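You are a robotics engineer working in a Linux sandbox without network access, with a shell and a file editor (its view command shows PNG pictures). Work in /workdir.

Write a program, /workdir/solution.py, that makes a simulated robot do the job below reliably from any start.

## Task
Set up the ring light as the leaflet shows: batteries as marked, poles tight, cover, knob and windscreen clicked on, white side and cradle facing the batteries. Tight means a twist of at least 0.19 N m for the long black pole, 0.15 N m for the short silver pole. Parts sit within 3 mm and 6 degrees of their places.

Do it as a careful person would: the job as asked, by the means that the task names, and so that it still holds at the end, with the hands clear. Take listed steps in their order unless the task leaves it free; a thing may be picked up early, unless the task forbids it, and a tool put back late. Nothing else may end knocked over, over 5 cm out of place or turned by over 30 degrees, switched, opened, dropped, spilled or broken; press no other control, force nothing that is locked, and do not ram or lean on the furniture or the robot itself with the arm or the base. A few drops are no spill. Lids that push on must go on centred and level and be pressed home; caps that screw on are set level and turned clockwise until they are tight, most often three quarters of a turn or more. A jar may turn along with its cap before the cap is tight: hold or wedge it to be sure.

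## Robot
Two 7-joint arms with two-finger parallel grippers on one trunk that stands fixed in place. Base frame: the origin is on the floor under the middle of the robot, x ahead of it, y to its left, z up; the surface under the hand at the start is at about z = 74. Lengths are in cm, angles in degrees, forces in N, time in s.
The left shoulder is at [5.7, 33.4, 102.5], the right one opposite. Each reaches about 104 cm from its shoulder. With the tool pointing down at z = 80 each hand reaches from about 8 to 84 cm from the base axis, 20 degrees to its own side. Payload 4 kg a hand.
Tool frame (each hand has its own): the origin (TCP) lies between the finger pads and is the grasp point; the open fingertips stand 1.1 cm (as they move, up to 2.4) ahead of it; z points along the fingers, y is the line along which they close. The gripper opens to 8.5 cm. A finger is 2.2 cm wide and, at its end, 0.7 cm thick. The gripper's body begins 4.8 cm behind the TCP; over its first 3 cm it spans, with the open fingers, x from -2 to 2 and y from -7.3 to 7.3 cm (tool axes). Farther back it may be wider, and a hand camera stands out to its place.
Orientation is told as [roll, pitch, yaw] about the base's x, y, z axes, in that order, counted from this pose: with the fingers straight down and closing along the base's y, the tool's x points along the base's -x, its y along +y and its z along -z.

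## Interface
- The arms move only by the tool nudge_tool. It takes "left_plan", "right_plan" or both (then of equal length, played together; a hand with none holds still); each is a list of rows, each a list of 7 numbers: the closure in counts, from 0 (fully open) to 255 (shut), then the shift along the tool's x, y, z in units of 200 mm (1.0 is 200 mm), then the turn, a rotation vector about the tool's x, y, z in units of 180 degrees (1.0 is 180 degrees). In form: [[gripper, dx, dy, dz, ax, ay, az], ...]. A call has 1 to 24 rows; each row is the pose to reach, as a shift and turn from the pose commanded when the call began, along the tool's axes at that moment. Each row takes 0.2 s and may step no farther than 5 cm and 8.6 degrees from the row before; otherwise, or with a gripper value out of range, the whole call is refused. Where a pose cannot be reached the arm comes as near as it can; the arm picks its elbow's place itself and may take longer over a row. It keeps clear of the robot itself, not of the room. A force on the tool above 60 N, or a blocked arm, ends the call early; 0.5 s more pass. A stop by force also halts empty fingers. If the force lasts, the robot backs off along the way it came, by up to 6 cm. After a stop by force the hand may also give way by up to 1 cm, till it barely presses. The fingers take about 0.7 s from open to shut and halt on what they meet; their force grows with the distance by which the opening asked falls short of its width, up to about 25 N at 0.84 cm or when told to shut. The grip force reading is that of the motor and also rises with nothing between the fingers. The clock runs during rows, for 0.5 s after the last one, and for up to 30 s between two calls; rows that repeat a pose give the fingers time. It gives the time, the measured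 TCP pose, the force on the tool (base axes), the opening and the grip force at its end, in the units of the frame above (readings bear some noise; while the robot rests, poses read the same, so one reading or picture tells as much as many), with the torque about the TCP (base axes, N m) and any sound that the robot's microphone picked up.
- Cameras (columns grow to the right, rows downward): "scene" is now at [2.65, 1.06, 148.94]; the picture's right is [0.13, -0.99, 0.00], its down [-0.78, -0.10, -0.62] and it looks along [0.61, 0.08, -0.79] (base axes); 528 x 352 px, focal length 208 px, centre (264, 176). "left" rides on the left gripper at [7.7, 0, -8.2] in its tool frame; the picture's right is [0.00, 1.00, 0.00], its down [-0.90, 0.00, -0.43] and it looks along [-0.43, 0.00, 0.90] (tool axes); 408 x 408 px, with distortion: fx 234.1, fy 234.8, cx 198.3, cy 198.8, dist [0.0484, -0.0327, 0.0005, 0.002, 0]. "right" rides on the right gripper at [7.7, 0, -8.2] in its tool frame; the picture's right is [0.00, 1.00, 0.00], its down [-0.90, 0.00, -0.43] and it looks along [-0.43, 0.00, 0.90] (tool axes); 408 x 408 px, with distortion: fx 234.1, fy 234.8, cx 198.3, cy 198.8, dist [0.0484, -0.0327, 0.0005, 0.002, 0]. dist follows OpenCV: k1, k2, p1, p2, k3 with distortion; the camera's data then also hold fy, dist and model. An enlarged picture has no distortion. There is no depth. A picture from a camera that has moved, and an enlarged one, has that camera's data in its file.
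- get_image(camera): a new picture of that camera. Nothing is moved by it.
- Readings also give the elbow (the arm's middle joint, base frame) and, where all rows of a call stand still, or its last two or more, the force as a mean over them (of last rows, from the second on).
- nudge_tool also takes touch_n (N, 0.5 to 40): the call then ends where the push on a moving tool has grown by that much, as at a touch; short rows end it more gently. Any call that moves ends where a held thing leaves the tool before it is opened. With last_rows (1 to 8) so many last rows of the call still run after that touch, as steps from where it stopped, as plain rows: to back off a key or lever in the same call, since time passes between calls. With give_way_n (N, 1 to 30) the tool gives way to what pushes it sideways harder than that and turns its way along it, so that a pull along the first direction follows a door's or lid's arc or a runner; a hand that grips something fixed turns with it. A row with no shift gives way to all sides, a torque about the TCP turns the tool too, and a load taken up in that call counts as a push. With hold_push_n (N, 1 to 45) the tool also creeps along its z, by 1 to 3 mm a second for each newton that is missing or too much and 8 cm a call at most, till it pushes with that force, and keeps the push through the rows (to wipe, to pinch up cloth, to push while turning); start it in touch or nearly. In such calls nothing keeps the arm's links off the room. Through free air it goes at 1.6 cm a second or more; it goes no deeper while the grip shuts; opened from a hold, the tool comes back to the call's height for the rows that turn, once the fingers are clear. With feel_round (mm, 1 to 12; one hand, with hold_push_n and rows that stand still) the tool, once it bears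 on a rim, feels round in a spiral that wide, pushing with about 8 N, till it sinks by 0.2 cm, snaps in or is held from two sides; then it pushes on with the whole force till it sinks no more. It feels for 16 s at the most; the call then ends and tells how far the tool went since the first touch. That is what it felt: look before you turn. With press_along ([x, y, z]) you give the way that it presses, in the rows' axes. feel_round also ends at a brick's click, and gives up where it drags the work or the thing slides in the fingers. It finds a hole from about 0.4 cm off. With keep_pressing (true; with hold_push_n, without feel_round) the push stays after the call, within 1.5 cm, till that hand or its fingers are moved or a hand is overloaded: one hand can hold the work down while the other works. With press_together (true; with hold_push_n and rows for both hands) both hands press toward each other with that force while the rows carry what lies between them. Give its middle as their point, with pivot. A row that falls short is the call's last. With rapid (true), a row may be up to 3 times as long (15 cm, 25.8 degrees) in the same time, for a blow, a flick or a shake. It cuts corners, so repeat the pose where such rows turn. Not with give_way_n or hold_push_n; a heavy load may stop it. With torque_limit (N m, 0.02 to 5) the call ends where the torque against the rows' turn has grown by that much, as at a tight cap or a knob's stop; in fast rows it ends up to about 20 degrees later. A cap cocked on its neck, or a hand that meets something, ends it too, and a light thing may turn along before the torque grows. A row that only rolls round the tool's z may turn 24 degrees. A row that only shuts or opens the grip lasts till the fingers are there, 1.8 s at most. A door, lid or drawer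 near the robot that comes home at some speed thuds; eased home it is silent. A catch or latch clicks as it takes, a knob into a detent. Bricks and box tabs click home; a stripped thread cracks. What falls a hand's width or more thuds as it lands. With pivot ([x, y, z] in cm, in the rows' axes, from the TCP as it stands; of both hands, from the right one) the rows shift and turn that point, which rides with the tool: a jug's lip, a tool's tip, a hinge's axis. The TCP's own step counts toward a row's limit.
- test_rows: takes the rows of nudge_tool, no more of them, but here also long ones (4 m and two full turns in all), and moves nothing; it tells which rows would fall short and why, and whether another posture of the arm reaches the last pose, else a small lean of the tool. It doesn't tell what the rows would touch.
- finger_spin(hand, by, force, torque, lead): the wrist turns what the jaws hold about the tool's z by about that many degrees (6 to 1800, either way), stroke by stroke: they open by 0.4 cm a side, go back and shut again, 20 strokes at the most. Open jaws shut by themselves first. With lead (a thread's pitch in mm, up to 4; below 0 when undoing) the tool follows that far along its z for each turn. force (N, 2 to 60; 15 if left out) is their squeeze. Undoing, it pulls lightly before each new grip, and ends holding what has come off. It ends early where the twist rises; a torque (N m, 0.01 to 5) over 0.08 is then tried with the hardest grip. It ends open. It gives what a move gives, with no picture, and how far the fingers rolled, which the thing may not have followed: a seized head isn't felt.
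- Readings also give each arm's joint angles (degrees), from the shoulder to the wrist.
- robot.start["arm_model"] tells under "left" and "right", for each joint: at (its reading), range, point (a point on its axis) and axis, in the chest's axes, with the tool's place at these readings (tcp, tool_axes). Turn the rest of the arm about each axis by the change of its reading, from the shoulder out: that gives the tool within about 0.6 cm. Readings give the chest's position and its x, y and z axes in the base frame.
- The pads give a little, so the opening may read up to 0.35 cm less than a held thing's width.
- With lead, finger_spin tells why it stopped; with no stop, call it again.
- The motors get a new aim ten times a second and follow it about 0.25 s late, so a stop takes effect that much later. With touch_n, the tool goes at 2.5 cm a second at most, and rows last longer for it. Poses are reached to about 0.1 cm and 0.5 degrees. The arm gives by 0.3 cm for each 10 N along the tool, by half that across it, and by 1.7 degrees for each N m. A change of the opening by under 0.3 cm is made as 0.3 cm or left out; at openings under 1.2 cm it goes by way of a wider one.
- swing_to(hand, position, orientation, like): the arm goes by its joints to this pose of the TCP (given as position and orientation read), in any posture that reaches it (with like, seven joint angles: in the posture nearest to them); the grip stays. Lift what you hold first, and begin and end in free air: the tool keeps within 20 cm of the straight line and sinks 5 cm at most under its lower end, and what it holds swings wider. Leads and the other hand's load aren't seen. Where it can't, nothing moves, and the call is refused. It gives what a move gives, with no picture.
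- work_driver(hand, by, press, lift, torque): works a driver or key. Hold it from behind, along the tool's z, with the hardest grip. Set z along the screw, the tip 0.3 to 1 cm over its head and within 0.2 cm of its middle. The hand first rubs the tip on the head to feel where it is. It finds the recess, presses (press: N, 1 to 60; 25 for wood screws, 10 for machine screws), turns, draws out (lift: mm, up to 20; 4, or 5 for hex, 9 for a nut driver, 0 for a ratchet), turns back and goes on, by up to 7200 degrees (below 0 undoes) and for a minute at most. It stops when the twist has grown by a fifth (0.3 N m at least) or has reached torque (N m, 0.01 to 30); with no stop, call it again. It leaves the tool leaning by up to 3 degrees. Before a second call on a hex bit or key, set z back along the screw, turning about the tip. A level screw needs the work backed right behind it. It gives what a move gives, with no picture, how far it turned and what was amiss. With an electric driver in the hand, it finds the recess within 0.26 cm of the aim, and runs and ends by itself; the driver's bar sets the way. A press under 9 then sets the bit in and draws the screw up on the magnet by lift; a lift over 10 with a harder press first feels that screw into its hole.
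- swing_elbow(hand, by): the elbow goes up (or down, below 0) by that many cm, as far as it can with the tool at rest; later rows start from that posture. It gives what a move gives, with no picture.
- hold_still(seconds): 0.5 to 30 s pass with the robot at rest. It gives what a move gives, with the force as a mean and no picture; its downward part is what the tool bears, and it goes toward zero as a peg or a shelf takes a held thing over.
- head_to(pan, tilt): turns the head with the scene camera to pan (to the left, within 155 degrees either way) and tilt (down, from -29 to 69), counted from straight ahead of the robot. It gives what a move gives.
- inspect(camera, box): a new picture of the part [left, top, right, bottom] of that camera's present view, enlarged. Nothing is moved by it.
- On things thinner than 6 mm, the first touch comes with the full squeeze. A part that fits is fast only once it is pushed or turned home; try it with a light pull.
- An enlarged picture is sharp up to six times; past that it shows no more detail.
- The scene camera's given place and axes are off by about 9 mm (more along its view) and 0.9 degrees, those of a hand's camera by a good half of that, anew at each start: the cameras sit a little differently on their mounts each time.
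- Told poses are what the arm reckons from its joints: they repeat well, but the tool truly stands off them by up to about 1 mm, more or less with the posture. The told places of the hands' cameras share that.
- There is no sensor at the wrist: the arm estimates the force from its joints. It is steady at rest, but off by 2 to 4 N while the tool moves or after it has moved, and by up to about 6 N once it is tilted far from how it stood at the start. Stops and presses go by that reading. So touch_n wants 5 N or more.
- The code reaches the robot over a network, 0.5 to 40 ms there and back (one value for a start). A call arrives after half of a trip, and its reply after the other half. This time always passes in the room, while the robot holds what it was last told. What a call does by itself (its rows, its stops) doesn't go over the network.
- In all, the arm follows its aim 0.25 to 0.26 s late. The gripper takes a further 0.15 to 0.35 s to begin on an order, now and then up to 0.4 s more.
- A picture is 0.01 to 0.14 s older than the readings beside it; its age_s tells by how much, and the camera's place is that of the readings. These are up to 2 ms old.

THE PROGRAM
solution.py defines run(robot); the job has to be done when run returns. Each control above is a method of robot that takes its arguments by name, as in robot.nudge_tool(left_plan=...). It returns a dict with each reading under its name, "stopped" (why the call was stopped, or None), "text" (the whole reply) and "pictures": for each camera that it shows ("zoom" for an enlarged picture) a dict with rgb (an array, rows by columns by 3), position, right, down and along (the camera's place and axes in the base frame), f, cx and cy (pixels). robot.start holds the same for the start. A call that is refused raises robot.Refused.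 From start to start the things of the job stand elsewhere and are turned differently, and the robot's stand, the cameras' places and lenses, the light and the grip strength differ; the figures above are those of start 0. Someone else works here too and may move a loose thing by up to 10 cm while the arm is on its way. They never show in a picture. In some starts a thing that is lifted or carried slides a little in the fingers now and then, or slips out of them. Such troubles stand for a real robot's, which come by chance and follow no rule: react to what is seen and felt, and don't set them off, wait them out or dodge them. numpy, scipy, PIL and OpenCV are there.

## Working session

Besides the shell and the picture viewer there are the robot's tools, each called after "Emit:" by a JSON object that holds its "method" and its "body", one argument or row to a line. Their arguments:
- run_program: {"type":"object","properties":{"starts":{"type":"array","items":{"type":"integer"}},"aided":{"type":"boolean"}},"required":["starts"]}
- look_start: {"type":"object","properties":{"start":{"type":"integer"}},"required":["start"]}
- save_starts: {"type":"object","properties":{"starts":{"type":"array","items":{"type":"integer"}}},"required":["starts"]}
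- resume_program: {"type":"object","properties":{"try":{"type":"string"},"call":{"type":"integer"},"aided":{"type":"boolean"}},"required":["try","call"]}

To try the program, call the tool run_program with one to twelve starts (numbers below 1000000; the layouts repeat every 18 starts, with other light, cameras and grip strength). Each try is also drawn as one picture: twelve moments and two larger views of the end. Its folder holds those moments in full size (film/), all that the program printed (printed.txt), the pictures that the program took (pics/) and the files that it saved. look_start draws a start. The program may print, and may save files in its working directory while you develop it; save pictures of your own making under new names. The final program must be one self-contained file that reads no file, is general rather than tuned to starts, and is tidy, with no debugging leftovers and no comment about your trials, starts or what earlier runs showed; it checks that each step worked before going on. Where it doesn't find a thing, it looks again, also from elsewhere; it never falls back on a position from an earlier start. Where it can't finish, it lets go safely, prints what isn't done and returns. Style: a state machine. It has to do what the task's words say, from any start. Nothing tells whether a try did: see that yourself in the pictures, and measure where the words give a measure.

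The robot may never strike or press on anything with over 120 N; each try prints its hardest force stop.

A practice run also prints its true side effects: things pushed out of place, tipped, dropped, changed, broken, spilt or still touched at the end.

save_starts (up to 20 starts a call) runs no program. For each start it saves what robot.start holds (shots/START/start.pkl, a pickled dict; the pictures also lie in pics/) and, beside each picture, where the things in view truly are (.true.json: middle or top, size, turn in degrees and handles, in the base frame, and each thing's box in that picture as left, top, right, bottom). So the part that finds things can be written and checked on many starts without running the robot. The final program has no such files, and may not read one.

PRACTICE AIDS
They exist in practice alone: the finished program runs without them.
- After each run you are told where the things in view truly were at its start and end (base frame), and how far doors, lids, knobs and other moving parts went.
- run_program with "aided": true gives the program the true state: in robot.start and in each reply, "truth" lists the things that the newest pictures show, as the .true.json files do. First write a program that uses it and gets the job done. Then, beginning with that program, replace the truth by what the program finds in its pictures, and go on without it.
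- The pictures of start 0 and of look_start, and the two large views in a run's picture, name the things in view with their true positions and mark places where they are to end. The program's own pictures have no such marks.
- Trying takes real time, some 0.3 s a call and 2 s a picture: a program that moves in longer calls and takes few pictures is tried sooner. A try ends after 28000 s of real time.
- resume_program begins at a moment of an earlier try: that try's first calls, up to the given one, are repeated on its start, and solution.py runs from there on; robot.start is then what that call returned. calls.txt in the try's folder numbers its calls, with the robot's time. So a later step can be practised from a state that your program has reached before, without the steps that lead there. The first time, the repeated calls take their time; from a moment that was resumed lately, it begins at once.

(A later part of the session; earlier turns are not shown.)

```bash
cd /workdir && cat src/a_geometry.py src/b_shapes.py
```

```text
"""Assembles the desk ring light shown on the leaflet.

Lengths are in cm, angles in degrees, poses are 4 x 4 matrices in the base frame.
The parts are found by fitting their shapes to the edges in the hand cameras' pictures;
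a state machine then takes the leaflet's steps in order and checks each of them.
"""
import dataclasses
import enum
import functools
import itertools

import cv2
import numpy as np
from scipy.spatial.transform import Rotation

# ----------------------------------------------------------------------------- geometry

EX, EY, EZ = np.eye(3)
CORNERS = np.array(list(itertools.product((-1, 1), repeat=3)))


def unit(v):
    v = np.asarray(v, float)
    return v / np.maximum(np.linalg.norm(v, axis=-1, keepdims=True), 1e-12)


def length(v):
    return np.linalg.norm(v, axis=-1)


def dot(a, b):
    return np.einsum('...i,...i->...', a, b)


def wrap(angle):
    return (angle + 180) % 360 - 180


def ramp(value, start, end):
    """Rises from 0 at start to 1 at end."""
    return np.clip((value - start) / (end - start), 0, 1)


def heading(v):
    return np.degrees(np.arctan2(v[1], v[0]))


def angle_between(a, b):
    return np.degrees(np.arccos(np.clip(dot(unit(a), unit(b)), -1, 1)))


def frame(axes=None, origin=(0, 0, 0)):
    pose = np.eye(4)
    if axes is not None:
        pose[:3, :3] = axes
    pose[:3, 3] = origin
    return pose


def shift(x=0.0, y=0.0, z=0.0):
    return frame(origin=(x, y, z))


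def turn(vector):
    """The pose that turns by a rotation vector."""
    return frame(cv2.Rodrigues(np.radians(np.asarray(vector, float)))[0])


def nudge(change):
    """The pose that shifts by the first three values and turns by the last three."""
    return shift(*change[:3]) @ turn(change[3:])


def turn_of(pose):
    return Rotation.from_matrix(pose[:3, :3]).as_rotvec(degrees=True)


def invert(pose):
    return frame(pose[:3, :3].T, -pose[:3, :3].T @ pose[:3, 3])


def apply(pose, points):
    return np.asarray(points, float) @ pose[:3, :3].T + pose[:3, 3]


def turned_about(pose, point, vector):
    return shift(*point) @ turn(vector) @ shift(*-np.asarray(point)) @ pose


def frame_along(z, x_hint, origin=(0, 0, 0)):
    """The pose with the given z axis whose x axis is nearest to x_hint."""
    z = unit(z)
    y = unit(np.cross(z, np.asarray(x_hint) + (1e-7, 2e-7, 3e-7)))
    return frame(np.column_stack([np.cross(y, z), y, z]), origin)


def apart(a, b, point=(0, 0, 0)):
    """How far two poses differ: the distance at a point of theirs, and the angle."""
    return length(apply(a, point) - apply(b, point)), length(turn_of(invert(a) @ b))


def line(start, goal, most_shift, most_turn):
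    """Evenly spaced poses on the straight way to goal, without the start."""
    way, rotation = goal[:3, 3] - start[:3, 3], turn_of(invert(start) @ goal)
    count = int(max(length(way) / most_shift, length(rotation) / most_turn)) + 1
    return np.array([shift(*share * way) @ start @ turn(share * rotation)
                     for share in np.arange(1, count + 1) / count])


def spread(half, step, most=16):
    """Evenly spaced values within -half..half."""
    count = int(np.clip(round(2 * half / step + 0.013), 1, most))
    return half * ((np.arange(count) + 0.5) * 2 / count - 1)


def thinned(count, most):
    """At most so many evenly spaced indices."""
    return np.unique(np.linspace(0, count - 1, most).round().astype(int))


def edge_rows(points, tangent, face_a, face_b, radius):
    """Edge samples: point, tangent, the normals of the two faces and the edge's rounding."""
    points = np.atleast_2d(points)
    columns = [np.broadcast_to(v, points.shape) for v in (points, tangent, face_a, face_b)]
    return np.hstack(columns + [np.full((len(points), 1), radius)])


def slab_span(origins, rays, half):
    """The range of ray parameters within -half..half, for each coordinate."""
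    rays = np.where(np.abs(rays) < 1e-9, 1e-9, rays)
    a, b = (-half - origins) / rays, (half - origins) / rays
    return np.minimum(a, b), np.maximum(a, b)


class Box:
    """A block that is part of a shape, 'quiet' if its edges don't show; a 'hole' or 'print' has no height."""

    def __init__(self, size, z, colour, at=(0, 0), fillet=0.0, kind='edge'):
        self.half = np.array([size[0], size[1], z[1] - z[0]]) / 2
        self.pose = shift(*at, (z[0] + z[1]) / 2)
        self.inverse = invert(self.pose)
        self.colour, self.fillet, self.kind = colour, fillet, kind

    def edges(self):
        inner, rows, flat = self.half - self.fillet, [np.zeros((0, 13))], self.half[2] == 0
        for along in () if self.kind == 'quiet' else (0, 1) if flat else (0, 1, 2):
            i, j = sorted({0, 1, 2} - {along})
            for a, b in itertools.product((-1, 1), (1,) if flat else (-1, 1)):
                tangent, face_a, face_b = np.eye(3)[along], a * np.eye(3)[i], b * np.eye(3)[j]
                points = np.outer(spread(inner[along], 0.4), tangent) + inner * (face_a + face_b)
                rows.append(edge_rows(points, tangent, face_a, face_b, self.fillet))
        return np.vstack(rows)

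    def flanks(self):
        return np.zeros((0, 13))

    def pieces(self):
        """Sets of points whose convex hulls make up the solid."""
        return [CORNERS * self.half]

    def core(self):
        return np.array(list(itertools.product(*[spread(half, 3.0, 4) for half in self.half])))

    def distance(self, points):
        beyond = np.abs(apply(self.inverse, points)) - self.half
        return length(np.maximum(beyond, 0)) + np.minimum(beyond.max(axis=-1), 0)

    def hides(self, points, eye, margin):
        origins = apply(self.inverse, points)
        half = np.maximum(self.half + margin - 0.35 * self.fillet, 1e-3)
        near, far = slab_span(origins, apply(self.inverse, eye) - origins, half)
        return np.maximum(near.max(axis=-1), 0) < np.minimum(far.min(axis=-1), 1)


class Round:
    """A cylinder, cone or tube that is part of a shape; one of no height is the mouth of a hole."""

    def __init__(self, radius, z, colour, at=(0, 0), fillet=(0.0, 0.0), pose=None, bore=0.0,
                 rims=(True, True)):
        self.radii = np.broadcast_to(radius, 2).astype(float)
        self.half = np.array([self.radii.max(), self.radii.max(), (z[1] - z[0]) / 2])
        self.pose = (frame() if pose is None else pose) @ shift(*at, (z[0] + z[1]) / 2)
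        self.inverse = invert(self.pose)
        self.colour, self.fillet, self.bore, self.rims = colour, fillet, bore, rims
        self.kind = 'mouth' if z[0] == z[1] else 'edge'

    def edges(self):
        angles = np.pi * spread(1.0, 0.35 / (np.pi * self.radii.max()), 40)
        outward = np.column_stack([np.cos(angles), np.sin(angles), 0 * angles])
        tangent, rows = np.cross(EZ, outward), [np.zeros((0, 13))]
        for side, radius, fillet, shown in zip((-1, 1), self.radii, self.fillet, self.rims):
            if shown:
                points = outward * (radius - fillet) + side * (self.half[2] - fillet) * EZ
                rows.append(edge_rows(points, tangent, outward, side * EZ, fillet))
            if shown and self.bore:
                points = outward * (self.bore + fillet) + side * (self.half[2] - fillet) * EZ
                rows.append(edge_rows(points, tangent, -outward, side * EZ, fillet))
        return np.vstack(rows)

    def flanks(self):
        """Samples on the axis; the outline lies one radius to either side of them."""
        half = self.half[2] - sum(self.fillet) / 2
        if self.bore or half < 0.15 or abs(self.radii[0] - self.radii[1]) > 0.3 * half:
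            return np.zeros((0, 13))
        z = spread(half, 0.35) + (self.fillet[0] - self.fillet[1]) / 2
        rows = np.vstack([edge_rows(np.outer(z, EZ), side * EZ, 0 * EZ, 0 * EZ, 0.0) for side in (-1, 1)])
        rows[:, 12] = np.tile(np.interp(z, [-self.half[2], self.half[2]], self.radii), 2)
        return rows

    def pieces(self):
        angles = np.linspace(0, 2 * np.pi, 17)
        circle = np.column_stack([np.cos(angles), np.sin(angles), 0 * angles])
        if not self.bore:
            return [np.vstack([radius * circle + z * EZ for radius, z
                               in np.linspace((self.radii[0], -self.half[2]), (self.radii[1], self.half[2]), 5)])]
        rims = np.array([radius * circle + side * self.half[2] * EZ
                         for radius in (self.bore, self.half[0]) for side in (-1, 1)])
        return [rims[:, index:index + 2].reshape(-1, 3) for index in range(16)]

    def core(self):
        if not self.bore:
            return np.outer(spread(self.half[2], 1.5), EZ)
        angles = np.pi * spread(1.0, 0.25)
        return (self.bore + self.half[0]) / 2 * np.column_stack([np.cos(angles), np.sin(angles), 0 * angles])

    def distance(self, points):
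        local = apply(self.inverse, points)
        radial = length(local[..., :2])
        out = radial - self.half[0]
        if self.bore:
            out = np.maximum(out, self.bore - radial)
        up = np.abs(local[..., 2]) - self.half[2]
        return np.hypot(np.maximum(out, 0), np.maximum(up, 0)) + np.minimum(np.maximum(out, up), 0)

    def hides(self, points, eye, margin):
        origins = apply(self.inverse, points)
        rays = apply(self.inverse, eye) - origins
        margin -= 0.35 * max(self.fillet)
        near, far = slab_span(origins[..., 2], rays[..., 2], max(self.half[2] + margin, 1e-3))
        near, far = np.maximum(near, 0), np.minimum(far, 1)
        speed = dot(rays[..., :2], rays[..., :2]) + 1e-12
        middle = -dot(origins[..., :2], rays[..., :2]) / speed
        nearest = dot(origins[..., :2], origins[..., :2]) - middle ** 2 * speed

        def reach(radius):
            return np.sqrt(np.maximum(radius ** 2 - nearest, 0) / speed)

        outer = reach(self.radii.min() + margin)
        near, far = np.maximum(near, middle - outer), np.minimum(far, middle + outer)
        if not self.bore:
            return near < far
        inner = reach(self.bore - margin)
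        return (near < far) & ((near < middle - inner) | (far > middle + inner))


class Shape:
    """A rigid thing made of solids, with samples of the edges that a camera may see."""

    def __init__(self, *solids):
        self.all_solids = solids
        self.solids = [solid for solid in solids if solid.half[2] > 0]
        rows, colours, kinds = [], [], []
        for solid in solids:
            for part, kind in ((solid.edges(), solid.kind), (solid.flanks(), 'flank')):
                vectors = part[:, :12].reshape(-1, 4, 3) @ solid.pose[:3, :3].T
                vectors[:, 0] += solid.pose[:3, 3]
                rows.append(np.hstack([vectors.reshape(-1, 12), part[:, 12:]]))
                colours += [solid.colour] * len(part)
                kinds += [kind] * len(part)
        rows = np.vstack(rows)
        bare = self.distance(rows[:, :3]) > -rows[:, 12] - 0.03
        self.rows, self.colours, self.kinds = rows[bare], np.array(colours)[bare], np.array(kinds)[bare]
        balls = self.rows[self.distance(self.rows[:, :3]) < 0.05 - self.rows[:, 12]][:, [0, 1, 2, 12]]
        self.balls = balls[thinned(len(balls), 160)]
        corners = np.vstack([apply(solid.pose, CORNERS * solid.half) for solid in solids])
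        self.low, self.high = corners.min(axis=0), corners.max(axis=0)
        self.centre, self.radius = (self.low + self.high) / 2, length(self.high - self.low) / 2

    def distance(self, points):
        return np.min([solid.distance(points) for solid in self.solids], axis=0)

    def hides(self, points, eye, margin):
        return np.any([solid.hides(points, eye, margin) for solid in self.solids], axis=0)

    def edge_points(self, eye):
        """For all samples: the point seen from eye, its outward normal, and how it shows."""
        point, tangent, face_a, face_b = (self.rows[:, i:i + 3] for i in (0, 3, 6, 9))
        sight = unit(eye - point)
        a, b = dot(face_a, sight), dot(face_b, sight)
        flank, edge = self.kinds == 'flank', self.kinds == 'edge'
        normal = unit(np.cross(tangent, sight))
        outward = np.where(edge[:, None], face_a + face_b, face_a)
        normal[dot(normal, outward) < 0] *= -1
        crease = edge & (a > 0) & (b > 0)
        offset = np.where(crease[:, None], unit(outward), normal)
        crease &= (self.rows[:, 12] < 0.09) & (np.minimum(a, b) > 0.15)
        outline = edge & (a * b < 0) | flank | np.isin(self.kinds, ('print', 'mouth')) & (b > 0.2)
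        crease |= (self.kinds == 'hole') & (b > 0.2)
        side_on = np.abs(dot(tangent, sight)) < 0.95
        return point + self.rows[:, 12:] * offset, normal, outline & side_on, crease & side_on

    def visible_edges(self, eye):
        """The samples seen from eye: index, point, normal, and whether on the outline."""
        point, normal, outline, crease = self.edge_points(eye)
        index = np.flatnonzero(outline | crease)
        index = index[~self.hides(point[index], eye, -0.02)]
        return index, point[index], normal[index], outline[index]


class Body:
    """A shape at a pose."""

    def __init__(self, name, shape, pose=None):
        self.name, self.shape, self.pose = name, shape, pose

    @property
    def centre(self):
        return apply(self.pose, self.shape.centre)

    def at(self, pose):
        return Body(self.name, self.shape, pose)

    def distance(self, points):
        return self.shape.distance(apply(invert(self.pose), points))

    def hides(self, points, eye, margin=0.1):
        rays = points - eye
        share = np.clip(dot(self.centre - eye, rays) / dot(rays, rays), 0, 1)
        hidden = length(eye + share[:, None] * rays - self.centre) < self.shape.radius + margin
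        if hidden.any():
            inverse = invert(self.pose)
            hidden[hidden] = self.shape.hides(apply(inverse, points[hidden]), apply(inverse, eye), margin)
        return hidden


def placed_balls(body):
    return np.column_stack([apply(body.pose, body.shape.balls[:, :3]), body.shape.balls[:, 3]])


# ----------------------------------------------------------------------------- the kit
# A part's origin is the middle of its underside, and its z axis points up, as assembled.
# On the foot, x runs from the batteries to the knob and y from the batteries to the post.

TABLE_HEIGHT = 74.0
PLATE_TOP = 1.6
POST = (0.0, 5.5)
KNOB_SHAFT = (4.5, -4.5)
BAYS = ((-2.5, 0.0), (-2.5, -3.0), (-2.5, -6.0))
SOCKET_OFFSET = 10.5
THREAD_LEAD = 1.25
BOARD_SIZE, BOARD_TOP = (26.0, 21.0), 1.1
HOLDERS = {'ring': ((3, 6.5), (-5, -5.5), (-10, -5.5)), 'cradle': ((-9.6, 6.2), (7.5, -5.0))}
RING_FACE = shift(z=10.6) @ turn(90 * EX)


def bay_solids(x, y):
    solids = [Box((4.8, 1.12), (1.63, 1.63), 'any', (x, y), kind='print')]
    for end in (-1, 1):
        solids += [Box((0.26, 1.0), (PLATE_TOP, 2.75), 'metal', (x + 2.74 * end, y), 0.1),
                   Box((0.2, 1.77), (PLATE_TOP, 2.4), 'dark', (x + 3.0 * end, y), kind='quiet')]
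        solids += [Box((0.55, 0.3), (PLATE_TOP, 2.4), 'dark', (x + 2.0 * end, y + side), kind='quiet')
                   for side in (-0.89, 0.89)]
    return solids


def crossbar_solids(end):
    socket = (end * SOCKET_OFFSET, 0)
    return [Box((8.4, 1.15), (0.25, 1.25), 'dark', (end * 5.4, 0), 0.15),
            Box((2.1, 2.1), (0, 2.4), 'dark', socket),
            Box((1.5, 1.5), (2.4, 2.4), 'dark', socket, kind='hole')]


SHAPES = {
    'foot': Shape(
        Box((15, 17), (0, PLATE_TOP), 'dark', fillet=0.3),
        Round((2.0, 1.4), (PLATE_TOP, 2.6), 'dark', POST, rims=(False, False)),
        Round(1.4, (2.6, 4.6), 'dark', POST, rims=(False, True)),
        Box((1.34, 1.34), (4.6, 6.2), 'metal', POST, 0.1),
        Round(0.4, (6.2, 7.6), 'metal', POST, (0, 0.15), rims=(False, True)),
        Round(1.3, (PLATE_TOP, 1.9), 'dark', KNOB_SHAFT),
        Round(0.28, (1.9, 3.0), 'metal', KNOB_SHAFT, (0, 0.12), rims=(False, True)),
        *[solid for bay in BAYS for solid in bay_solids(*bay)]),
    'board': Shape(Box(BOARD_SIZE, (0, BOARD_TOP), 'wood')),
    'racks': Shape(*[Box((9.8, 0.6), (BOARD_TOP, 1.9), 'wood', (-6.3, y)) for y in (-8.35, -4.73)]),
    'holders': Shape(
        *[Box((2.1, 2.1), (BOARD_TOP, 3.1), 'wood', at) for at in HOLDERS['cradle']],
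        *[Round(0.3, (BOARD_TOP, 2.1), 'wood', at) for at in HOLDERS['ring'][1:]],
        Round(0.45, (BOARD_TOP, 3.1), 'wood', HOLDERS['ring'][0])),
    'battery': Shape(
        Round(0.7, (0, 3.3), 'green', fillet=(0.05, 0), rims=(True, False)),
        Round(0.7, (3.3, 5.0), 'orange', fillet=(0, 0.05))),
    'cover': Shape(
        Box((6.8, 8.7), (0, 1.85), 'grey', fillet=0.05),
        Box((1.2, 4.3), (1.65, 3.2), 'grey', fillet=0.15)),
    'knob': Shape(
        Round(1.2, (0, 1.8), 'red', fillet=(0.03, 0.25)),
        Round(0.42, (0, 0), 'any', rims=(True, False))),
    'crossbar': Shape(
        Box((2.8, 2.8), (0, 1.6), 'dark'),
        Box((1.47, 1.47), (1.6, 1.6), 'dark', kind='hole'),
        *crossbar_solids(-1), *crossbar_solids(1)),
    'black pole': Shape(
        Round(1.25, (0, 7.0), 'dark', fillet=(0.05, 0.1)),
        Round(0.4, (7.0, 8.4), 'metal', fillet=(0, 0.15), rims=(False, True))),
    'silver pole': Shape(
        Round(1.25, (0, 5.0), 'metal', fillet=(0.05, 0.08)),
        Round(0.43, (5.0, 7.0), 'metal', fillet=(0, 0.15), rims=(False, True))),
    'cradle': Shape(
        Box((3.1, 0.6), (2.3, 9.0), 'teal', (0, 0.45), 0.12),
        Box((7.95, 2.19), (2.08, 2.57), 'teal', (0, -0.32), 0.1),
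        *[Box((0.36, 2.19), (2.3, 5.14), 'teal', (x, -0.32), 0.1) for x in (-3.8, 3.8)],
        Box((1.17, 1.17), (0, 2.08), 'dark')),
    'microphone': Shape(
        Round(1.05, (2.3, 6.1), 'metal', fillet=(0.1, 0.1)),
        Round(0.94, (6.1, 8.4), 'dark', fillet=(0, 0.5)),
        Box((1.17, 1.17), (0, 2.3), 'dark')),
    'windscreen': Shape(
        Round(1.7, (0, 3.8), 'yellow', fillet=(0.05, 1.35)),
        Round(1.12, (0, 0), 'any', rims=(True, False))),
    'ring': Shape(
        Round(8.0, (-1.1, 0.2), 'dark', pose=RING_FACE, bore=5.35, fillet=(0.45, 0)),
        Round(7.85, (0.2, 1.1), 'white', pose=RING_FACE, bore=5.5, fillet=(0, 0.7), rims=(False, True)),
        Round(1.1, (0, 3.0), 'dark', rims=(True, False))),
}
# How many turns about its z axis leave a thing the same; the others are round.
SYMMETRY = {'foot': 1, 'cradle': 1, 'ring': 1, 'board': 2, 'cover': 2, 'crossbar': 2, 'microphone': 4}


@functools.cache
def spins(name):
    count = SYMMETRY.get(name, 24)
    return np.array([turn(360 * index / count * EZ) for index in range(count)])


def respun(name, pose, like):
    """Of the poses in which a thing looks the same, the one nearest to another."""
    if name not in SYMMETRY:
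        return frame_along(pose[:3, 2], like[:3, 0], pose[:3, 3])
    return max(pose @ spins(name), key=lambda option: option[:3, 0] @ like[:3, 0])


@dataclasses.dataclass(frozen=True, eq=False)
class Step:
    """One part's step on the leaflet."""
    name: str
    seat: np.ndarray  # the part's pose in the foot's axes
    depth: float  # how far it slides into or onto its seat
    parent: str = 'foot'
    proud: float = 0.0  # how high it stands until it is clicked or screwed home
    click: float = 0.0  # the push that clicks it home, in N
    twist: float = 0.0  # the twist at which it is tight, in N m


STEPS = (
    *[Step('battery', shift(*bay, 2.33) @ turn(90 * EY) @ shift(z=-2.5), 1.2, proud=0.4, click=14)
      for bay in BAYS],
    Step('cover', shift(*BAYS[1], PLATE_TOP), 1.5, proud=0.12, click=27),
    Step('knob', shift(*KNOB_SHAFT, 1.9), 1.2, proud=0.12, click=27),
    Step('crossbar', shift(*POST, 4.6), 3.0),
    Step('black pole', shift(*POST, 6.2), 1.4, proud=0.37, twist=0.19),
    Step('silver pole', shift(*POST, 13.25), 1.4, 'black pole', proud=0.37, twist=0.15),
    Step('cradle', shift(-SOCKET_OFFSET, POST[1], 5.0), 2.0, 'crossbar'),
    Step('microphone', shift(SOCKET_OFFSET, POST[1], 5.0), 2.0, 'crossbar'),
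    Step('windscreen', shift(SOCKET_OFFSET, POST[1], 11.2), 2.2, 'microphone', proud=0.3, click=11),
    Step('ring', shift(*POST, 18.3), 2.0, 'silver pole'),
)


# ----------------------------------------------------------------------------- the gripper

WIDE_OPEN = 8.5
CAMERA_MOUNT = frame_along((-0.43, 0, 0.9028), EY, (7.67, 0, -8.1))


def fingertip(opening):
    """How far the fingertips stand ahead of the TCP."""
    return np.sqrt(5.715 ** 2 - (opening / 2 - 0.52) ** 2) - 3.26


@functools.lru_cache(maxsize=256)
def hand_balls(opening):
    """Balls (x, y, z, radius in the tool frame) that fill the gripper, its camera and the wrist."""
    half, tip = opening / 2, fingertip(opening)
    knuckle = np.array([half + 2.5, tip - 5.3])
    hinge = np.array([5.8 + 0.07 * opening, -7.0 - 0.235 * opening])
    finger = [(x, half + 0.33, tip - z, 0.35) for x in (-0.75, -0.25, 0.25, 0.75)
              for z in (0.35, 0.9, 1.5, 2.1, 2.7, 3.4)]
    finger += [(0, half + 0.7, tip - z, 0.7) for z in (1.35, 1.95, 2.6, 3.3, 4.0)]
    links = ((np.array([half + 0.85, tip - 4.7]), np.array([1.3, -8.0])), (knuckle, hinge))
    finger += [(x, *(a + share * (b - a)), 0.95) for a, b in links
               for share in (0, 0.33, 0.67, 1) for x in (-0.8, 0.8)]
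    finger += [(0, 0.6, -6.6, 1.9), (0, 1.6, -6.6, 1.9), (0, 3.0, -8.8, 2.1),
               (-4.2, 0.6, -9.4, 1.8), (-4.2, 0.6, -11.3, 1.8),
               (6.0, 2.7, -14.3, 2.8), (6.0, 2.7, -16.5, 2.8)]
    middle = [(8.15, 0, -9.9, 2.2), (5.8, 0, -11.2, 1.8), (0, 0, -11.8, 4.0)]
    middle += [(0, 0, -z, 4.4) for z in (14.5, 18)] + [(0, 0, -z, 5.3) for z in (22, 26.5, 31)]
    return np.array(finger + [(x, -y, z, radius) for x, y, z, radius in finger] + middle)
```

```bash
cd /workdir && cat src/c_arm.py
```

```text
# ----------------------------------------------------------------------------- the arms

SIDES = {'left': 1, 'right': -1}
TOOL_DOWN = np.diag([-1.0, 1.0, -1.0])
ROW_SHIFT, ROW_TURN, CALL_ROWS = 4.5, 8.0, 24
MOST_BEND = 112


class Setback(Exception):
    """A motion didn't go as planned."""


class Jammed(Setback):
    """The held part doesn't go into its place."""


class Link:
    """Passes calls to the robot, and keeps the newest readings and the count of snaps heard."""

    def __init__(self, robot):
        self.robot, self.readings, self.snaps = robot, robot.start, 0

    def call(self, control, **arguments):
        try:
            reply = getattr(self.robot, control)(**arguments)
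        except self.robot.Refused as refusal:
            raise Setback(f'{control} was refused: {refusal}') from refusal
        if 'left_position' in reply:
            self.readings = reply
        self.snaps += 'snap' in str(reply.get('heard'))
        return reply


def tool_axes(postures):
    forearm = Rotation.from_euler('ZY', postures[:, [0, 2]], degrees=True)
    return (forearm * Rotation.from_euler('ZYZ', postures[:, 3:] + (0, 0, 180), degrees=True)).as_matrix()


class Arm:
    """One arm: its readings, a model of its reach, and its motions."""

    def __init__(self, link, side):
        self.link, self.side, self.sign = link, side, SIDES[side]
        model = link.robot.start['arm_model'][side]
        points = np.array(model['point'] + [model['tcp']]) + link.readings['chest position']
        self.shoulder = np.append(points[0, :2], points[1, 2])
        self.upper, self.fore, self.hand = length(points[[3, 5, 7]] - points[[1, 3, 5]])
        self.span = self.upper + self.fore - 0.55
        self.closure, self.idle_force = 0, 0.0

    def reading(self, name):
        return np.array(self.link.readings[f'{self.side}_{name}'], float)

    @property
    def pose(self):
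        axes = Rotation.from_euler('xyz', self.reading('orientation'), degrees=True).as_matrix()
        return frame(axes @ TOOL_DOWN, self.reading('position'))

    @property
    def opening(self):
        return round(float(self.reading('opening')), 2)

    def balls(self):
        """Balls in the base frame that fill the whole arm as it stands."""
        hand, pose, elbow = hand_balls(round(self.opening, 1)), self.pose, self.reading('elbow')
        links = np.vstack([np.linspace(apply(pose, -self.hand * EZ), elbow, 9),
                           np.linspace(elbow, self.shoulder, 11)])
        return np.vstack([np.column_stack([apply(pose, hand[:, :3]), hand[:, 3]]),
                          np.column_stack([links, np.full(len(links), 6.0)])])

    # The model takes the elbow to stand straight above the line from shoulder to wrist.

    def wrist_offsets(self, poses):
        return poses[..., :3, 3] - self.hand * poses[..., :3, 2] - self.shoulder

    def postures(self, poses):
        """Per pose: the arm's heading, the pitch of upper arm and forearm, and the wrist's three angles."""
        offset = self.wrist_offsets(poses)
        distance = length(offset)

        def corner(near, far):
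            return np.arccos(np.clip((near ** 2 + distance ** 2 - far ** 2) / (2 * near * distance), -1, 1))

        bearing, slope = np.arctan2(offset[:, 1], offset[:, 0]), np.arccos(offset[:, 2] / distance)
        upper, fore = slope - corner(self.upper, self.fore), slope + corner(self.fore, self.upper)
        forearm = Rotation.from_euler('ZY', np.column_stack([bearing, fore])).as_matrix()
        wrist = forearm.transpose(0, 2, 1) @ poses[:, :3, :3]
        return np.degrees(np.column_stack([
            bearing, upper, fore, np.arctan2(wrist[:, 1, 2], wrist[:, 0, 2]),
            np.arccos(np.clip(wrist[:, 2, 2], -1, 1)), np.arctan2(-wrist[:, 2, 1], wrist[:, 2, 0])]))

    def strain(self, poses):
        """Per pose: how awkward it is for the arm, infinite where it is out of reach."""
        distance = length(self.wrist_offsets(poses))
        twist, bend, roll = np.abs(self.postures(poses)[:, 3:]).T
        strain = (ramp(twist, 50, 120) + 2 * ramp(bend, 35, 10) + 2 * ramp(bend, 95, MOST_BEND)
                  + 2 * ramp(roll, 115, 160) + roll / 600 + ramp(distance, self.span - 1.5, self.span) / 2)
        strain += ramp(-self.sign * poses[:, 1, 3], 12, 42)
        possible = (distance > 32) & (distance < self.span + 0.05) & (bend > 10) & (bend < MOST_BEND)
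        return np.where(possible & (twist < 120) & (roll < 160), strain, np.inf)

    def drawn_in(self, poses):
        """The poses, shifted level toward the shoulder as far as the arm's length asks."""
        offset, poses = self.wrist_offsets(poses), poses.copy()
        excess = length(offset[:, :2]) - np.sqrt(np.maximum(self.span ** 2 - offset[:, 2] ** 2, 0))
        poses[:, :2, 3] -= np.maximum(excess, 0)[:, None] * unit(offset[:, :2])
        return poses

    def eased(self, poses):
        """The poses, drawn in and leant as far as the arm's length and the wrist's stop ask."""
        poses = self.drawn_in(poses)
        postures = self.postures(poses)
        postures[:, 4] = np.minimum(postures[:, 4], MOST_BEND - 0.3)
        poses[:, :3, :3] = tool_axes(postures)
        return self.drawn_in(poses)

    def rows(self, poses):
        rows, turned = [], np.zeros(3)
        for step in invert(self.pose) @ np.array(poses):
            short = turn_of(step)
            turned = min(short, short - 360 * unit(short), key=lambda vector, last=turned: length(vector - last))
            rows.append([self.closure, *map(float, step[:3, 3] / 20), *map(float, turned / 180)])
        return rows

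    def can_follow(self, poses):
        """Asks the robot whether the arm, as it stands, gets through these poses."""
        rows = self.rows(np.array(poses)[thinned(len(poses), CALL_ROWS)])
        return 'fall short' not in self.link.call('test_rows', **{f'{self.side}_plan': rows})['text']

    def play(self, rows, **options):
        """Plays one call of rows; tells whether it ended at a touch that was asked for."""
        stopped = self.link.call('nudge_tool', **{f'{self.side}_plan': rows}, **options)['stopped'] or ''
        if 'left the tool' in stopped or stopped and 'as was asked' not in stopped and 'feel_round' not in options:
            raise Setback(stopped)
        return bool(stopped)

    def follow(self, poses, **options):
        """Goes through poses that lie one row apart; tells whether it ended at a touch."""
        for part in np.array_split(np.array(poses), -(-len(poses) // (CALL_ROWS - 3))):
            if self.play(self.rows([*line(self.pose, part[0], ROW_SHIFT + 0.4, ROW_TURN + 0.5), *part[1:]]),
                         **options):
                return True
        return False

    def move(self, goal, step=2.0, **options):
        return self.follow(line(self.pose, goal, step, ROW_TURN), **options)

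    def swing(self, goal):
        """Goes to a pose by the joints, into the posture that the model assumes."""
        bearing, upper, fore, twist, bend, roll = self.postures(goal[None])[0]
        joints = [-self.sign * bearing, upper, 0, fore - upper, self.sign * twist, bend, self.sign * roll]
        angles = Rotation.from_matrix(goal[:3, :3] @ TOOL_DOWN).as_euler('xyz', degrees=True)
        self.link.call('swing_to', hand=self.side, position=goal[:3, 3].tolist(),
                       orientation=angles.tolist(), like=[float(joint) for joint in joints])

    def unwind(self):
        """Rolls the hand back to the middle of its range."""
        roll = self.postures(self.pose[None])[0, 5]
        self.follow([self.pose @ turn(angle * EZ) for angle in np.linspace(0, -roll, int(abs(roll) / 7.5) + 2)[1:]])

    def still_rows(self, count):
        return [[self.closure, 0, 0, 0, 0, 0, 0]] * count

    def set_opening(self, opening):
        closure = int(np.clip(round(255 * (1 - opening / WIDE_OPEN)), 0, 255))
        if closure != self.closure:
            self.closure = closure
            self.link.call('nudge_tool', **{f'{self.side}_plan': self.still_rows(1)})

    def tare(self):
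        """Notes what the force reads in free air."""
        self.idle_force = self.reading('contact_force')[2]

    @property
    def bearing(self):
        """How hard the tool presses down."""
        return self.reading('contact_force')[2] - self.idle_force

    def creep(self, goal, touch=7.0):
        """Goes slowly toward a pose until something really is in the way; tells how far short it stayed."""
        for _ in range(3):
            before = self.pose
            if not self.move(goal, 0.3, touch_n=touch) or apart(before, self.pose)[0] < 0.2:
                break
            if apart(goal, self.pose)[0] < 0.8:
                break
        return apart(goal, self.pose)[0]

    def press(self, force, **options):
        """Presses straight down, then eases off."""
        self.play(self.still_rows(8), hold_push_n=float(np.clip(force + self.idle_force, 1, 45)),
                  press_along=(-self.pose[2, :3]).tolist(), **options)
        for _ in range(4):
            if self.bearing < 5:
                break
            self.play(self.rows([shift(z=min(0.04 * self.bearing, 1.2)) @ self.pose]))

    def screw(self, twist):
        """Turns what lies between the fingers clockwise; tells whether it got as tight as asked."""
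        for _ in range(5):
            stopped = self.link.call('finger_spin', hand=self.side, by=1500, force=15, torque=twist,
                                     lead=THREAD_LEAD)['stopped']
            self.closure = int(round(255 * (1 - self.opening / WIDE_OPEN)))
            if stopped:
                return 'twist' in stopped
        return False
```

```bash
cd /workdir && cat src/i_job.py
```

```text
# ----------------------------------------------------------------------------- the job

# For the left hand's camera: where it is, what it looks at, and to which side of the hand it stands.
LOOKOUTS = (((62, 44, 109), (62, 22, 74), EY), ((78, 28, 110), (63, 26, 74), EX),
            ((69, 12, 110), (54, 8, 74), EX), ((56, 6, 109), (62, 26, 74), -EY))
PARKED = ((38, 48, 114), (64, -4, 84), (-0.4, 1, 0))
ASIDE = ((22, 70, 116), (48, 36, 78), (-0.6, 1, 0))
# How far the lookouts are shifted on each round of a search.
ROUNDS = ((0, 0, 0), (-14, 12, 2), (3, -7, 3))
HOVER, FIRST_LOOK = 0.8, 1.2
SOFT_OPENING = 3.1
MOST_SETBACKS, MOST_MOVES = 8, 10

State = enum.Enum('State', 'SURVEY CHOOSE DRAW_NEAR APPROACH GRIP CARRY ALIGN LOWER RELEASE CHECK '
                           'CLICK SCREW RECOVER FINISH')


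class Job:
    """The state machine: each state is a method that returns the next state, or raises a Setback."""

    def __init__(self, robot):
        self.link = Link(robot)
        self.arms = {side: Arm(self.link, side) for side in SIDES}
        self.eyes, self.scene = Eyes(self.link, self.arms), Scene()
        self.state, self.done = State.SURVEY, []
        self.transfer, self.origin, self.holding = None, None, False
        self.setbacks = self.moves = self.replans = self.snaps = 0

    @property
    def step(self):
        return next((step for step in STEPS if step not in self.done), None)

    def run(self):
        while self.state:
            checkpoint(self)  # dev
            try:
                self.state = getattr(self, self.state.name.lower())()
            except Setback as setback:
                print(f'{self.state.name.lower()}, {self.step.name if self.step else "at the end"}: {setback}')
                self.setbacks += 1
                self.state = State.RECOVER if self.setbacks < MOST_SETBACKS + 3 else None
        undone = [step.name for step in STEPS if step not in self.done]
        print('Not done: ' + ', '.join(undone) if undone else 'The ring light is set up.')

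    # Getting about

    def lookout(self, arm, place, offset=(0, 0, 0)):
        """The tool pose for a camera place that is told for the left hand."""
        mirror = np.array([1, arm.sign, 1])
        eye, target = ((np.add(point, offset) * mirror + self.eyes.gaze[1] * EY) for point in place[:2])
        along = unit(target - eye)
        camera = frame_along(along, np.cross(along, mirror * place[2]), eye)
        return arm.drawn_in((camera @ invert(CAMERA_MOUNT))[None])[0]

    def other(self, arm):
        return next(other for other in self.arms.values() if other is not arm)

    def travel(self, arm, goal):
        """Takes a hand, with what it holds, along a free route to a pose."""
        if np.all(np.less(apart(arm.pose, goal), (0.2, 1))):
            return
        balls, load = padded_hand(round(arm.opening, 1)), None
        if self.holding and arm is self.transfer.arm:
            load = self.transfer.part
            balls = np.vstack([balls, placed_balls(load.at(self.transfer.held))])
        free = routes(arm, arm.pose, goal, self.scene.around(load), balls, self.other(arm))
        route = next(filter(arm.can_follow, itertools.islice(free, 8)), None)
        if route is None:
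            raise Setback('there is no free route')
        arm.follow(route)
        if apart(arm.pose, route[-1])[0] > 0.6:
            raise Setback('the arm fell short')

    def park(self, arm, *poses):
        """Sends a hand to where it watches the work, or aside if the other one needs the room at some poses."""
        other, parked = self.other(arm), self.lookout(arm, PARKED)
        crowded = arm_gaps(other, np.array([other.pose, *poses]), arm, parked).min() < 7
        self.travel(arm, self.lookout(arm, ASIDE) if crowded else parked)

    def park_both(self):
        for arm in sorted(self.arms.values(), key=lambda arm: arm.sign * arm.pose[1, 3]):
            self.park(arm)

    def reset(self, arm):
        """Lifts a hand straight up and swings it to its parking place, into the usual posture."""
        raised = shift(z=max(108 - arm.pose[2, 3], 0)) @ arm.pose
        arm.follow(arm.drawn_in(line(arm.pose, raised, 2.0, ROW_TURN)))
        arm.swing(self.lookout(arm, PARKED))

    def come_before(self, arm, pose, width, part):
        """Brings the open hand to where its way to a grip begins."""
        entry = way_out(arm, pose, width, part, self.scene.around(part))
        if not entry:
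            raise Setback(f'the hand has no room at the {part.name}')
        self.park(self.other(arm), pose, shift(z=12) @ pose)
        arm.set_opening(entry[0])
        self.travel(arm, entry[1][-1])
        arm.tare()

    def leave(self, arm, width, part):
        """Opens the hand and takes it clear of a part."""
        straight_back = (width + 0.9, [arm.pose @ shift(z=-4)])
        opening, way = way_out(arm, arm.pose, width, part, self.scene.around(part)) or straight_back
        arm.set_opening(opening)
        arm.follow(arm.drawn_in(line(arm.pose, way[-1], 0.7, ROW_TURN)))

    def planner(self):
        return Planner(list(self.arms.values()), self.scene.around(), 0.7 * min(self.setbacks, 4))

    def look_at(self, part):
        return self.eyes.zoomed(part.centre, part.shape.radius + 3.5)

    def complete(self):
        self.done.append(self.step)
        self.setbacks = self.moves = 0
        return State.CHOOSE

    # The states

    def survey(self):
        """Looks over the table from many sides, and from yet others while something is missing."""
        views = []
        for arm in () if self.scene.found else self.arms.values():
            views.append(self.eyes.wide(arm.side))
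            self.reset(arm)
        self.park_both()
        for offset in ROUNDS:
            for arm in self.arms.values():
                poses = np.array([self.lookout(arm, place, offset) for place in LOOKOUTS])
                roomy = clearance(self.scene.around(), poses, padded_hand(WIDE_OPEN), 3.0) > 2
                for pose in (*poses[roomy & np.isfinite(arm.strain(poses))], self.lookout(arm, PARKED)):
                    self.travel(arm, pose)
                    views.append(self.eyes.wide(arm.side))
            self.scene.take_stock(views + self.eyes.overview())
            if not self.scene.missing:
                break
        return State.CHOOSE

    def choose(self):
        """Decides what comes next for the leaflet's present step."""
        step, scene = self.step, self.scene
        if not step or self.setbacks >= MOST_SETBACKS or self.moves >= MOST_MOVES:
            return State.FINISH
        if not self.replans and not scene.review(self.eyes.overview()):
            return State.SURVEY
        parts = [part for part in scene.loose if part.name == step.name]
        if scene.foot.pose is None or not parts and step not in scene.mounted:
            self.setbacks += 3
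            raise Setback('not found: ' + ', '.join(thing.name for thing in scene.missing))
        if step in scene.mounted:
            return State.SCREW if step.twist else State.CLICK
        planner = self.planner()
        if not self.done and not self.moves and planner.foot_shift(scene.foot) is not None:
            return State.DRAW_NEAR
        parts.sort(key=lambda part: planner.source(part).costs.min())
        plans = (planner.next_transfer(part, scene.seat(step), step.depth + HOVER, scene.loose) for part in parts)
        self.transfer = next(filter(None, plans), None)
        if not self.transfer:
            raise Setback('no grip was found')
        log('  plan', describe(self.transfer))  # dev
        return State.APPROACH

    def draw_near(self):
        """Slides the foot, by its post, to where the hands can screw the poles on."""
        foot, planner = self.scene.foot, self.planner()
        self.moves += 1
        way, (poses, widths, flaws) = planner.foot_shift(foot), grips('foot')
        arm, pose = planner.handiest(foot, foot.pose @ poses, widths[0], flaws)
        self.come_before(arm, pose, widths[0], foot)
        self.watch_assembly(self.look_at(foot))
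        if arm.creep(pose) > 0.4:
            raise Setback('the hand met something')
        arm.set_opening(0)
        arm.move(shift(*way) @ arm.pose, 0.4)
        foot.pose = shift(*way) @ foot.pose
        self.leave(arm, widths[0], foot)
        self.scene.forget(foot)
        return State.SURVEY

    def approach(self):
        """Comes close to the part and looks whether it still lies as the plan assumed."""
        move = self.transfer
        planned = move.part.pose @ move.grip
        self.come_before(move.arm, planned, move.width, move.part)
        if not self.scene.relocate(move.part, self.look_at(move.part)):
            raise Setback(f'the {move.part.name} is not where it was')
        distance, angle = apart(planned, move.part.pose @ move.grip)
        log('  moved %.2f %.1f' % (distance, angle))  # dev
        fits = self.planner().has_grip(move.arm, move.part, move.part.pose @ move.grip, move.width)
        if distance < 0.5 + 0.5 * self.replans and angle < 5 + 5 * self.replans and fits:
            self.replans = 0
            return State.GRIP
        self.replans += 1
        if self.replans > 4:
            raise Setback(f'the {move.part.name} is not seen clearly')
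        return State.CHOOSE

    def grip(self):
        """Closes the hand on the part and lifts it a little."""
        move, arm = self.transfer, self.transfer.arm
        pose = move.part.pose @ move.grip
        self.come_before(arm, pose, move.width, move.part)
        if arm.creep(pose) > 0.45:
            raise Setback('the hand met something')
        arm.set_opening(SOFT_OPENING if move.part.name == 'windscreen' else 0)
        if abs(arm.opening - move.width) > 0.5:
            raise Setback(f'the fingers missed the {move.part.name}')
        self.holding, self.origin, self.moves = True, pose @ move.held, self.moves + 1
        move.held = invert(arm.pose) @ self.origin
        arm.move(shift(z=move.lift) @ arm.pose, 0.5)
        return State.CARRY

    def carry(self):
        """Takes the part to a little above its place."""
        move = self.transfer
        above = shift(z=move.hover + FIRST_LOOK) @ move.placing
        self.park(self.other(move.arm), above, shift(z=10) @ above)
        self.travel(move.arm, above)
        self.park(self.other(move.arm))
        return State.ALIGN

    def watch_assembly(self, views):
        if not self.scene.measure_assembly(views):
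            self.scene.forget(self.scene.foot)
            raise Setback('the foot is not where it was')

    def anchors(self):
        """The things relative to which the carried part is to be placed."""
        if self.transfer.final:
            return [self.scene.foot, *self.scene.mounted.values()]
        return self.scene.named('board', 'holders')

    def align(self):
        """Sees how the part lies in the hand and where its place is, till it hangs straight above it."""
        move, arm, part = self.transfer, self.transfer.arm, self.transfer.part
        for look in range(4):
            part.pose = arm.pose @ move.held
            views = self.eyes.zoomed(part.centre - move.hover / 2 * EZ, part.shape.radius + 4)
            if move.final:
                self.watch_assembly(views)
                move.target = self.scene.seat(self.step)
            backing = self.scene.measure_held(part, arm.pose, views, self.anchors())
            log('    held', round(backing, 2), describe(part), 'in hand', pose_text(invert(arm.pose) @ part.pose @ invert(move.held)), 'views', *[v.offset for v in views])  # dev
            if backing < STILL_THERE:
                raise Setback(f'the {part.name} is not seen in the hand')
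            move.held = invert(arm.pose) @ respun(part.name, part.pose, move.target)
            if not self.planner().has_grip(arm, part, move.placing, move.width, -0.35):
                return self.respin()
            above = shift(z=move.hover) @ move.placing
            distance, angle = apart(arm.pose, above)
            log('  align %.2f %.1f' % (distance, angle), above[:3, 3] - arm.pose[:3, 3])  # dev
            arm.move(above, 0.5)
            if distance < 0.12 and angle < 1.5 or not (move.final or part.name in HOLDERS):
                break
        arm.tare()
        return State.LOWER

    def respin(self):
        """Chooses another way round to put down a part that lies in the hand otherwise than planned."""
        move, planner = self.transfer, self.planner()
        poses = [pose for pose in move.target @ spins(move.part.name) @ invert(move.held)
                 if planner.has_grip(move.arm, move.part, pose, move.width, -0.2)]
        strain, best = ranked([(-np.inf, None)] + [
            (-move.arm.strain(np.array([pose, shift(z=move.hover) @ pose])).max(), pose) for pose in poses])[0]
        self.moves += 1
        if np.isinf(strain) or self.moves > MOST_MOVES:
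            raise Setback(f'the {move.part.name} has slid too far in the fingers')
        move.held = invert(best) @ move.target
        return State.CARRY

    def height(self):
        """How far the held part stands above its place."""
        move = self.transfer
        return (move.part.at(move.arm.pose @ move.held).centre - move.part.at(move.target).centre)[2]

    def lower(self):
        """Lowers the part into its place, feeling for the way in if it stops on a rim."""
        move, arm, step = self.transfer, self.transfer.arm, self.step
        self.snaps = self.link.snaps
        arm.creep(shift(z=-0.3) @ move.placing)
        log('  height %.2f' % self.height())  # dev
        if not (move.final or move.part.name in HOLDERS):
            return State.RELEASE
        allowed = 0.35 + move.final * step.proud
        arm.press(7)
        log('  height %.2f' % self.height())  # dev
        if self.height() > allowed:
            arm.press(10, feel_round=4)
            log('  FELT height %.2f' % self.height())  # dev
        if self.height() > allowed:
            arm.move(shift(z=move.hover - self.height()) @ arm.pose, 0.5)
            raise Jammed(f'the {move.part.name} does not go in')
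        if move.final and step.click and self.link.snaps == self.snaps:
            arm.press(step.click)
            log('  height %.2f' % self.height(), self.link.snaps - self.snaps)  # dev
        return State.RELEASE

    def release(self):
        move = self.transfer
        move.part.pose, self.holding = move.target, False
        self.leave(move.arm, move.width, move.part)
        return State.CHECK if move.final else State.CHOOSE

    def is_seated(self, part, rise=0.0):
        """Looks whether a part sits in the present step's seat, or that much above it."""
        views = self.look_at(part)
        self.watch_assembly(views)
        part.pose = seat = shift(z=rise) @ self.scene.seat(self.step)
        anchors = [body for body in (self.scene.foot, *self.scene.mounted.values()) if body is not part]
        backing = self.scene.measure(part, stiffness((0.3, 0.3, 0.3, 3, 3, 5)), views, anchors)
        distance, angle = apart(seat, respun(part.name, part.pose, seat))
        log('  seated? %.2f %.2f %.1f' % (backing, distance, angle), pose_text(invert(seat) @ part.pose), describe(part))  # dev
        return backing > STILL_THERE and distance < 0.28 + rise and angle < 4.5 + 10 * rise

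    def check(self):
        """Looks whether the part has stayed in its seat."""
        step, part = self.step, self.transfer.part
        if not self.is_seated(part, step.proud if self.link.snaps == self.snaps else 0):
            raise Setback(f'the {part.name} is not in its seat')
        self.scene.mount(step, part)
        if step.twist:
            return State.SCREW
        return State.CLICK if step.click and self.link.snaps == self.snaps else self.complete()

    def click(self):
        """Presses a part home with the shut fingers."""
        part = self.scene.mounted[self.step]
        top = np.append(part.centre[:2], (placed_balls(part) @ (0, 0, 1, 1)).max())
        poses = np.array([frame(TOOL_DOWN, top) @ spin @ turn(tilt * EY) @ shift(z=-fingertip(0))
                          for spin in spins('hand') for tilt in (0, -15, 15, -30, 30)])
        arm, pose = self.planner().handiest(part, poses, 0)
        self.come_before(arm, pose, 0, part)
        arm.creep(shift(z=-0.2) @ pose)
        arm.press(self.step.click * (1.1 + 0.1 * self.setbacks))
        self.leave(arm, 0, part)
        if not self.is_seated(part):
            del self.scene.mounted[self.step]
            raise Setback(f'the {part.name} is not in its seat')
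        if self.link.snaps == self.snaps and self.setbacks < 2:
            raise Setback('no click was heard')
        return self.complete()

    def screw(self):
        """Takes a pole from above and turns it until it is tight."""
        part = self.scene.mounted[self.step]
        point, _, width, _ = PINCHES[part.name][0]
        arm, pose = self.planner().handiest(part, screwing_poses(part), width)
        self.come_before(arm, pose, width, part)
        self.watch_assembly(self.look_at(part))
        if arm.creep(frame(pose[:3, :3], apply(part.pose, point))) > 0.45:
            raise Setback('the hand met something')
        arm.set_opening(0)
        twist = float(np.clip(0.0105 * arm.reading('grasp_force'), self.step.twist + 0.05, 0.34))
        tight = abs(arm.opening - width) < 0.5 and arm.screw(twist)
        self.leave(arm, width, part)
        arm.unwind()
        if not (self.is_seated(part) and tight):
            raise Setback(f'the {part.name} is not screwed home')
        return self.complete()

    def recover(self):
        """Puts back what the hand holds, gets the hands clear and looks anew."""
        move, self.replans = self.transfer, 0
        if self.holding and abs(move.arm.opening - move.width) < 0.5 and move.target is not self.origin:
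            move.target, move.hover, move.final = self.origin, move.lift, False
            return State.CARRY
        for arm in self.arms.values():
            if apart(arm.pose, self.lookout(arm, PARKED))[0] > 1:
                if self.holding and arm is move.arm and arm.opening > 0.3:
                    arm.creep(shift(z=TABLE_HEIGHT + 2.5 - arm.pose[2, 3]) @ arm.pose)
                self.holding = False
                arm.set_opening(arm.opening + 0.9)
                arm.follow(arm.drawn_in(line(arm.pose, arm.pose @ shift(z=-4), 0.7, ROW_TURN)))
                self.reset(arm)
        if move and move.part in self.scene.loose:
            self.scene.forget(move.part)
        return State.SURVEY if self.setbacks < MOST_SETBACKS else State.FINISH

    def finish(self):
        self.park_both()


def run(robot):
    Job(robot).run()
```

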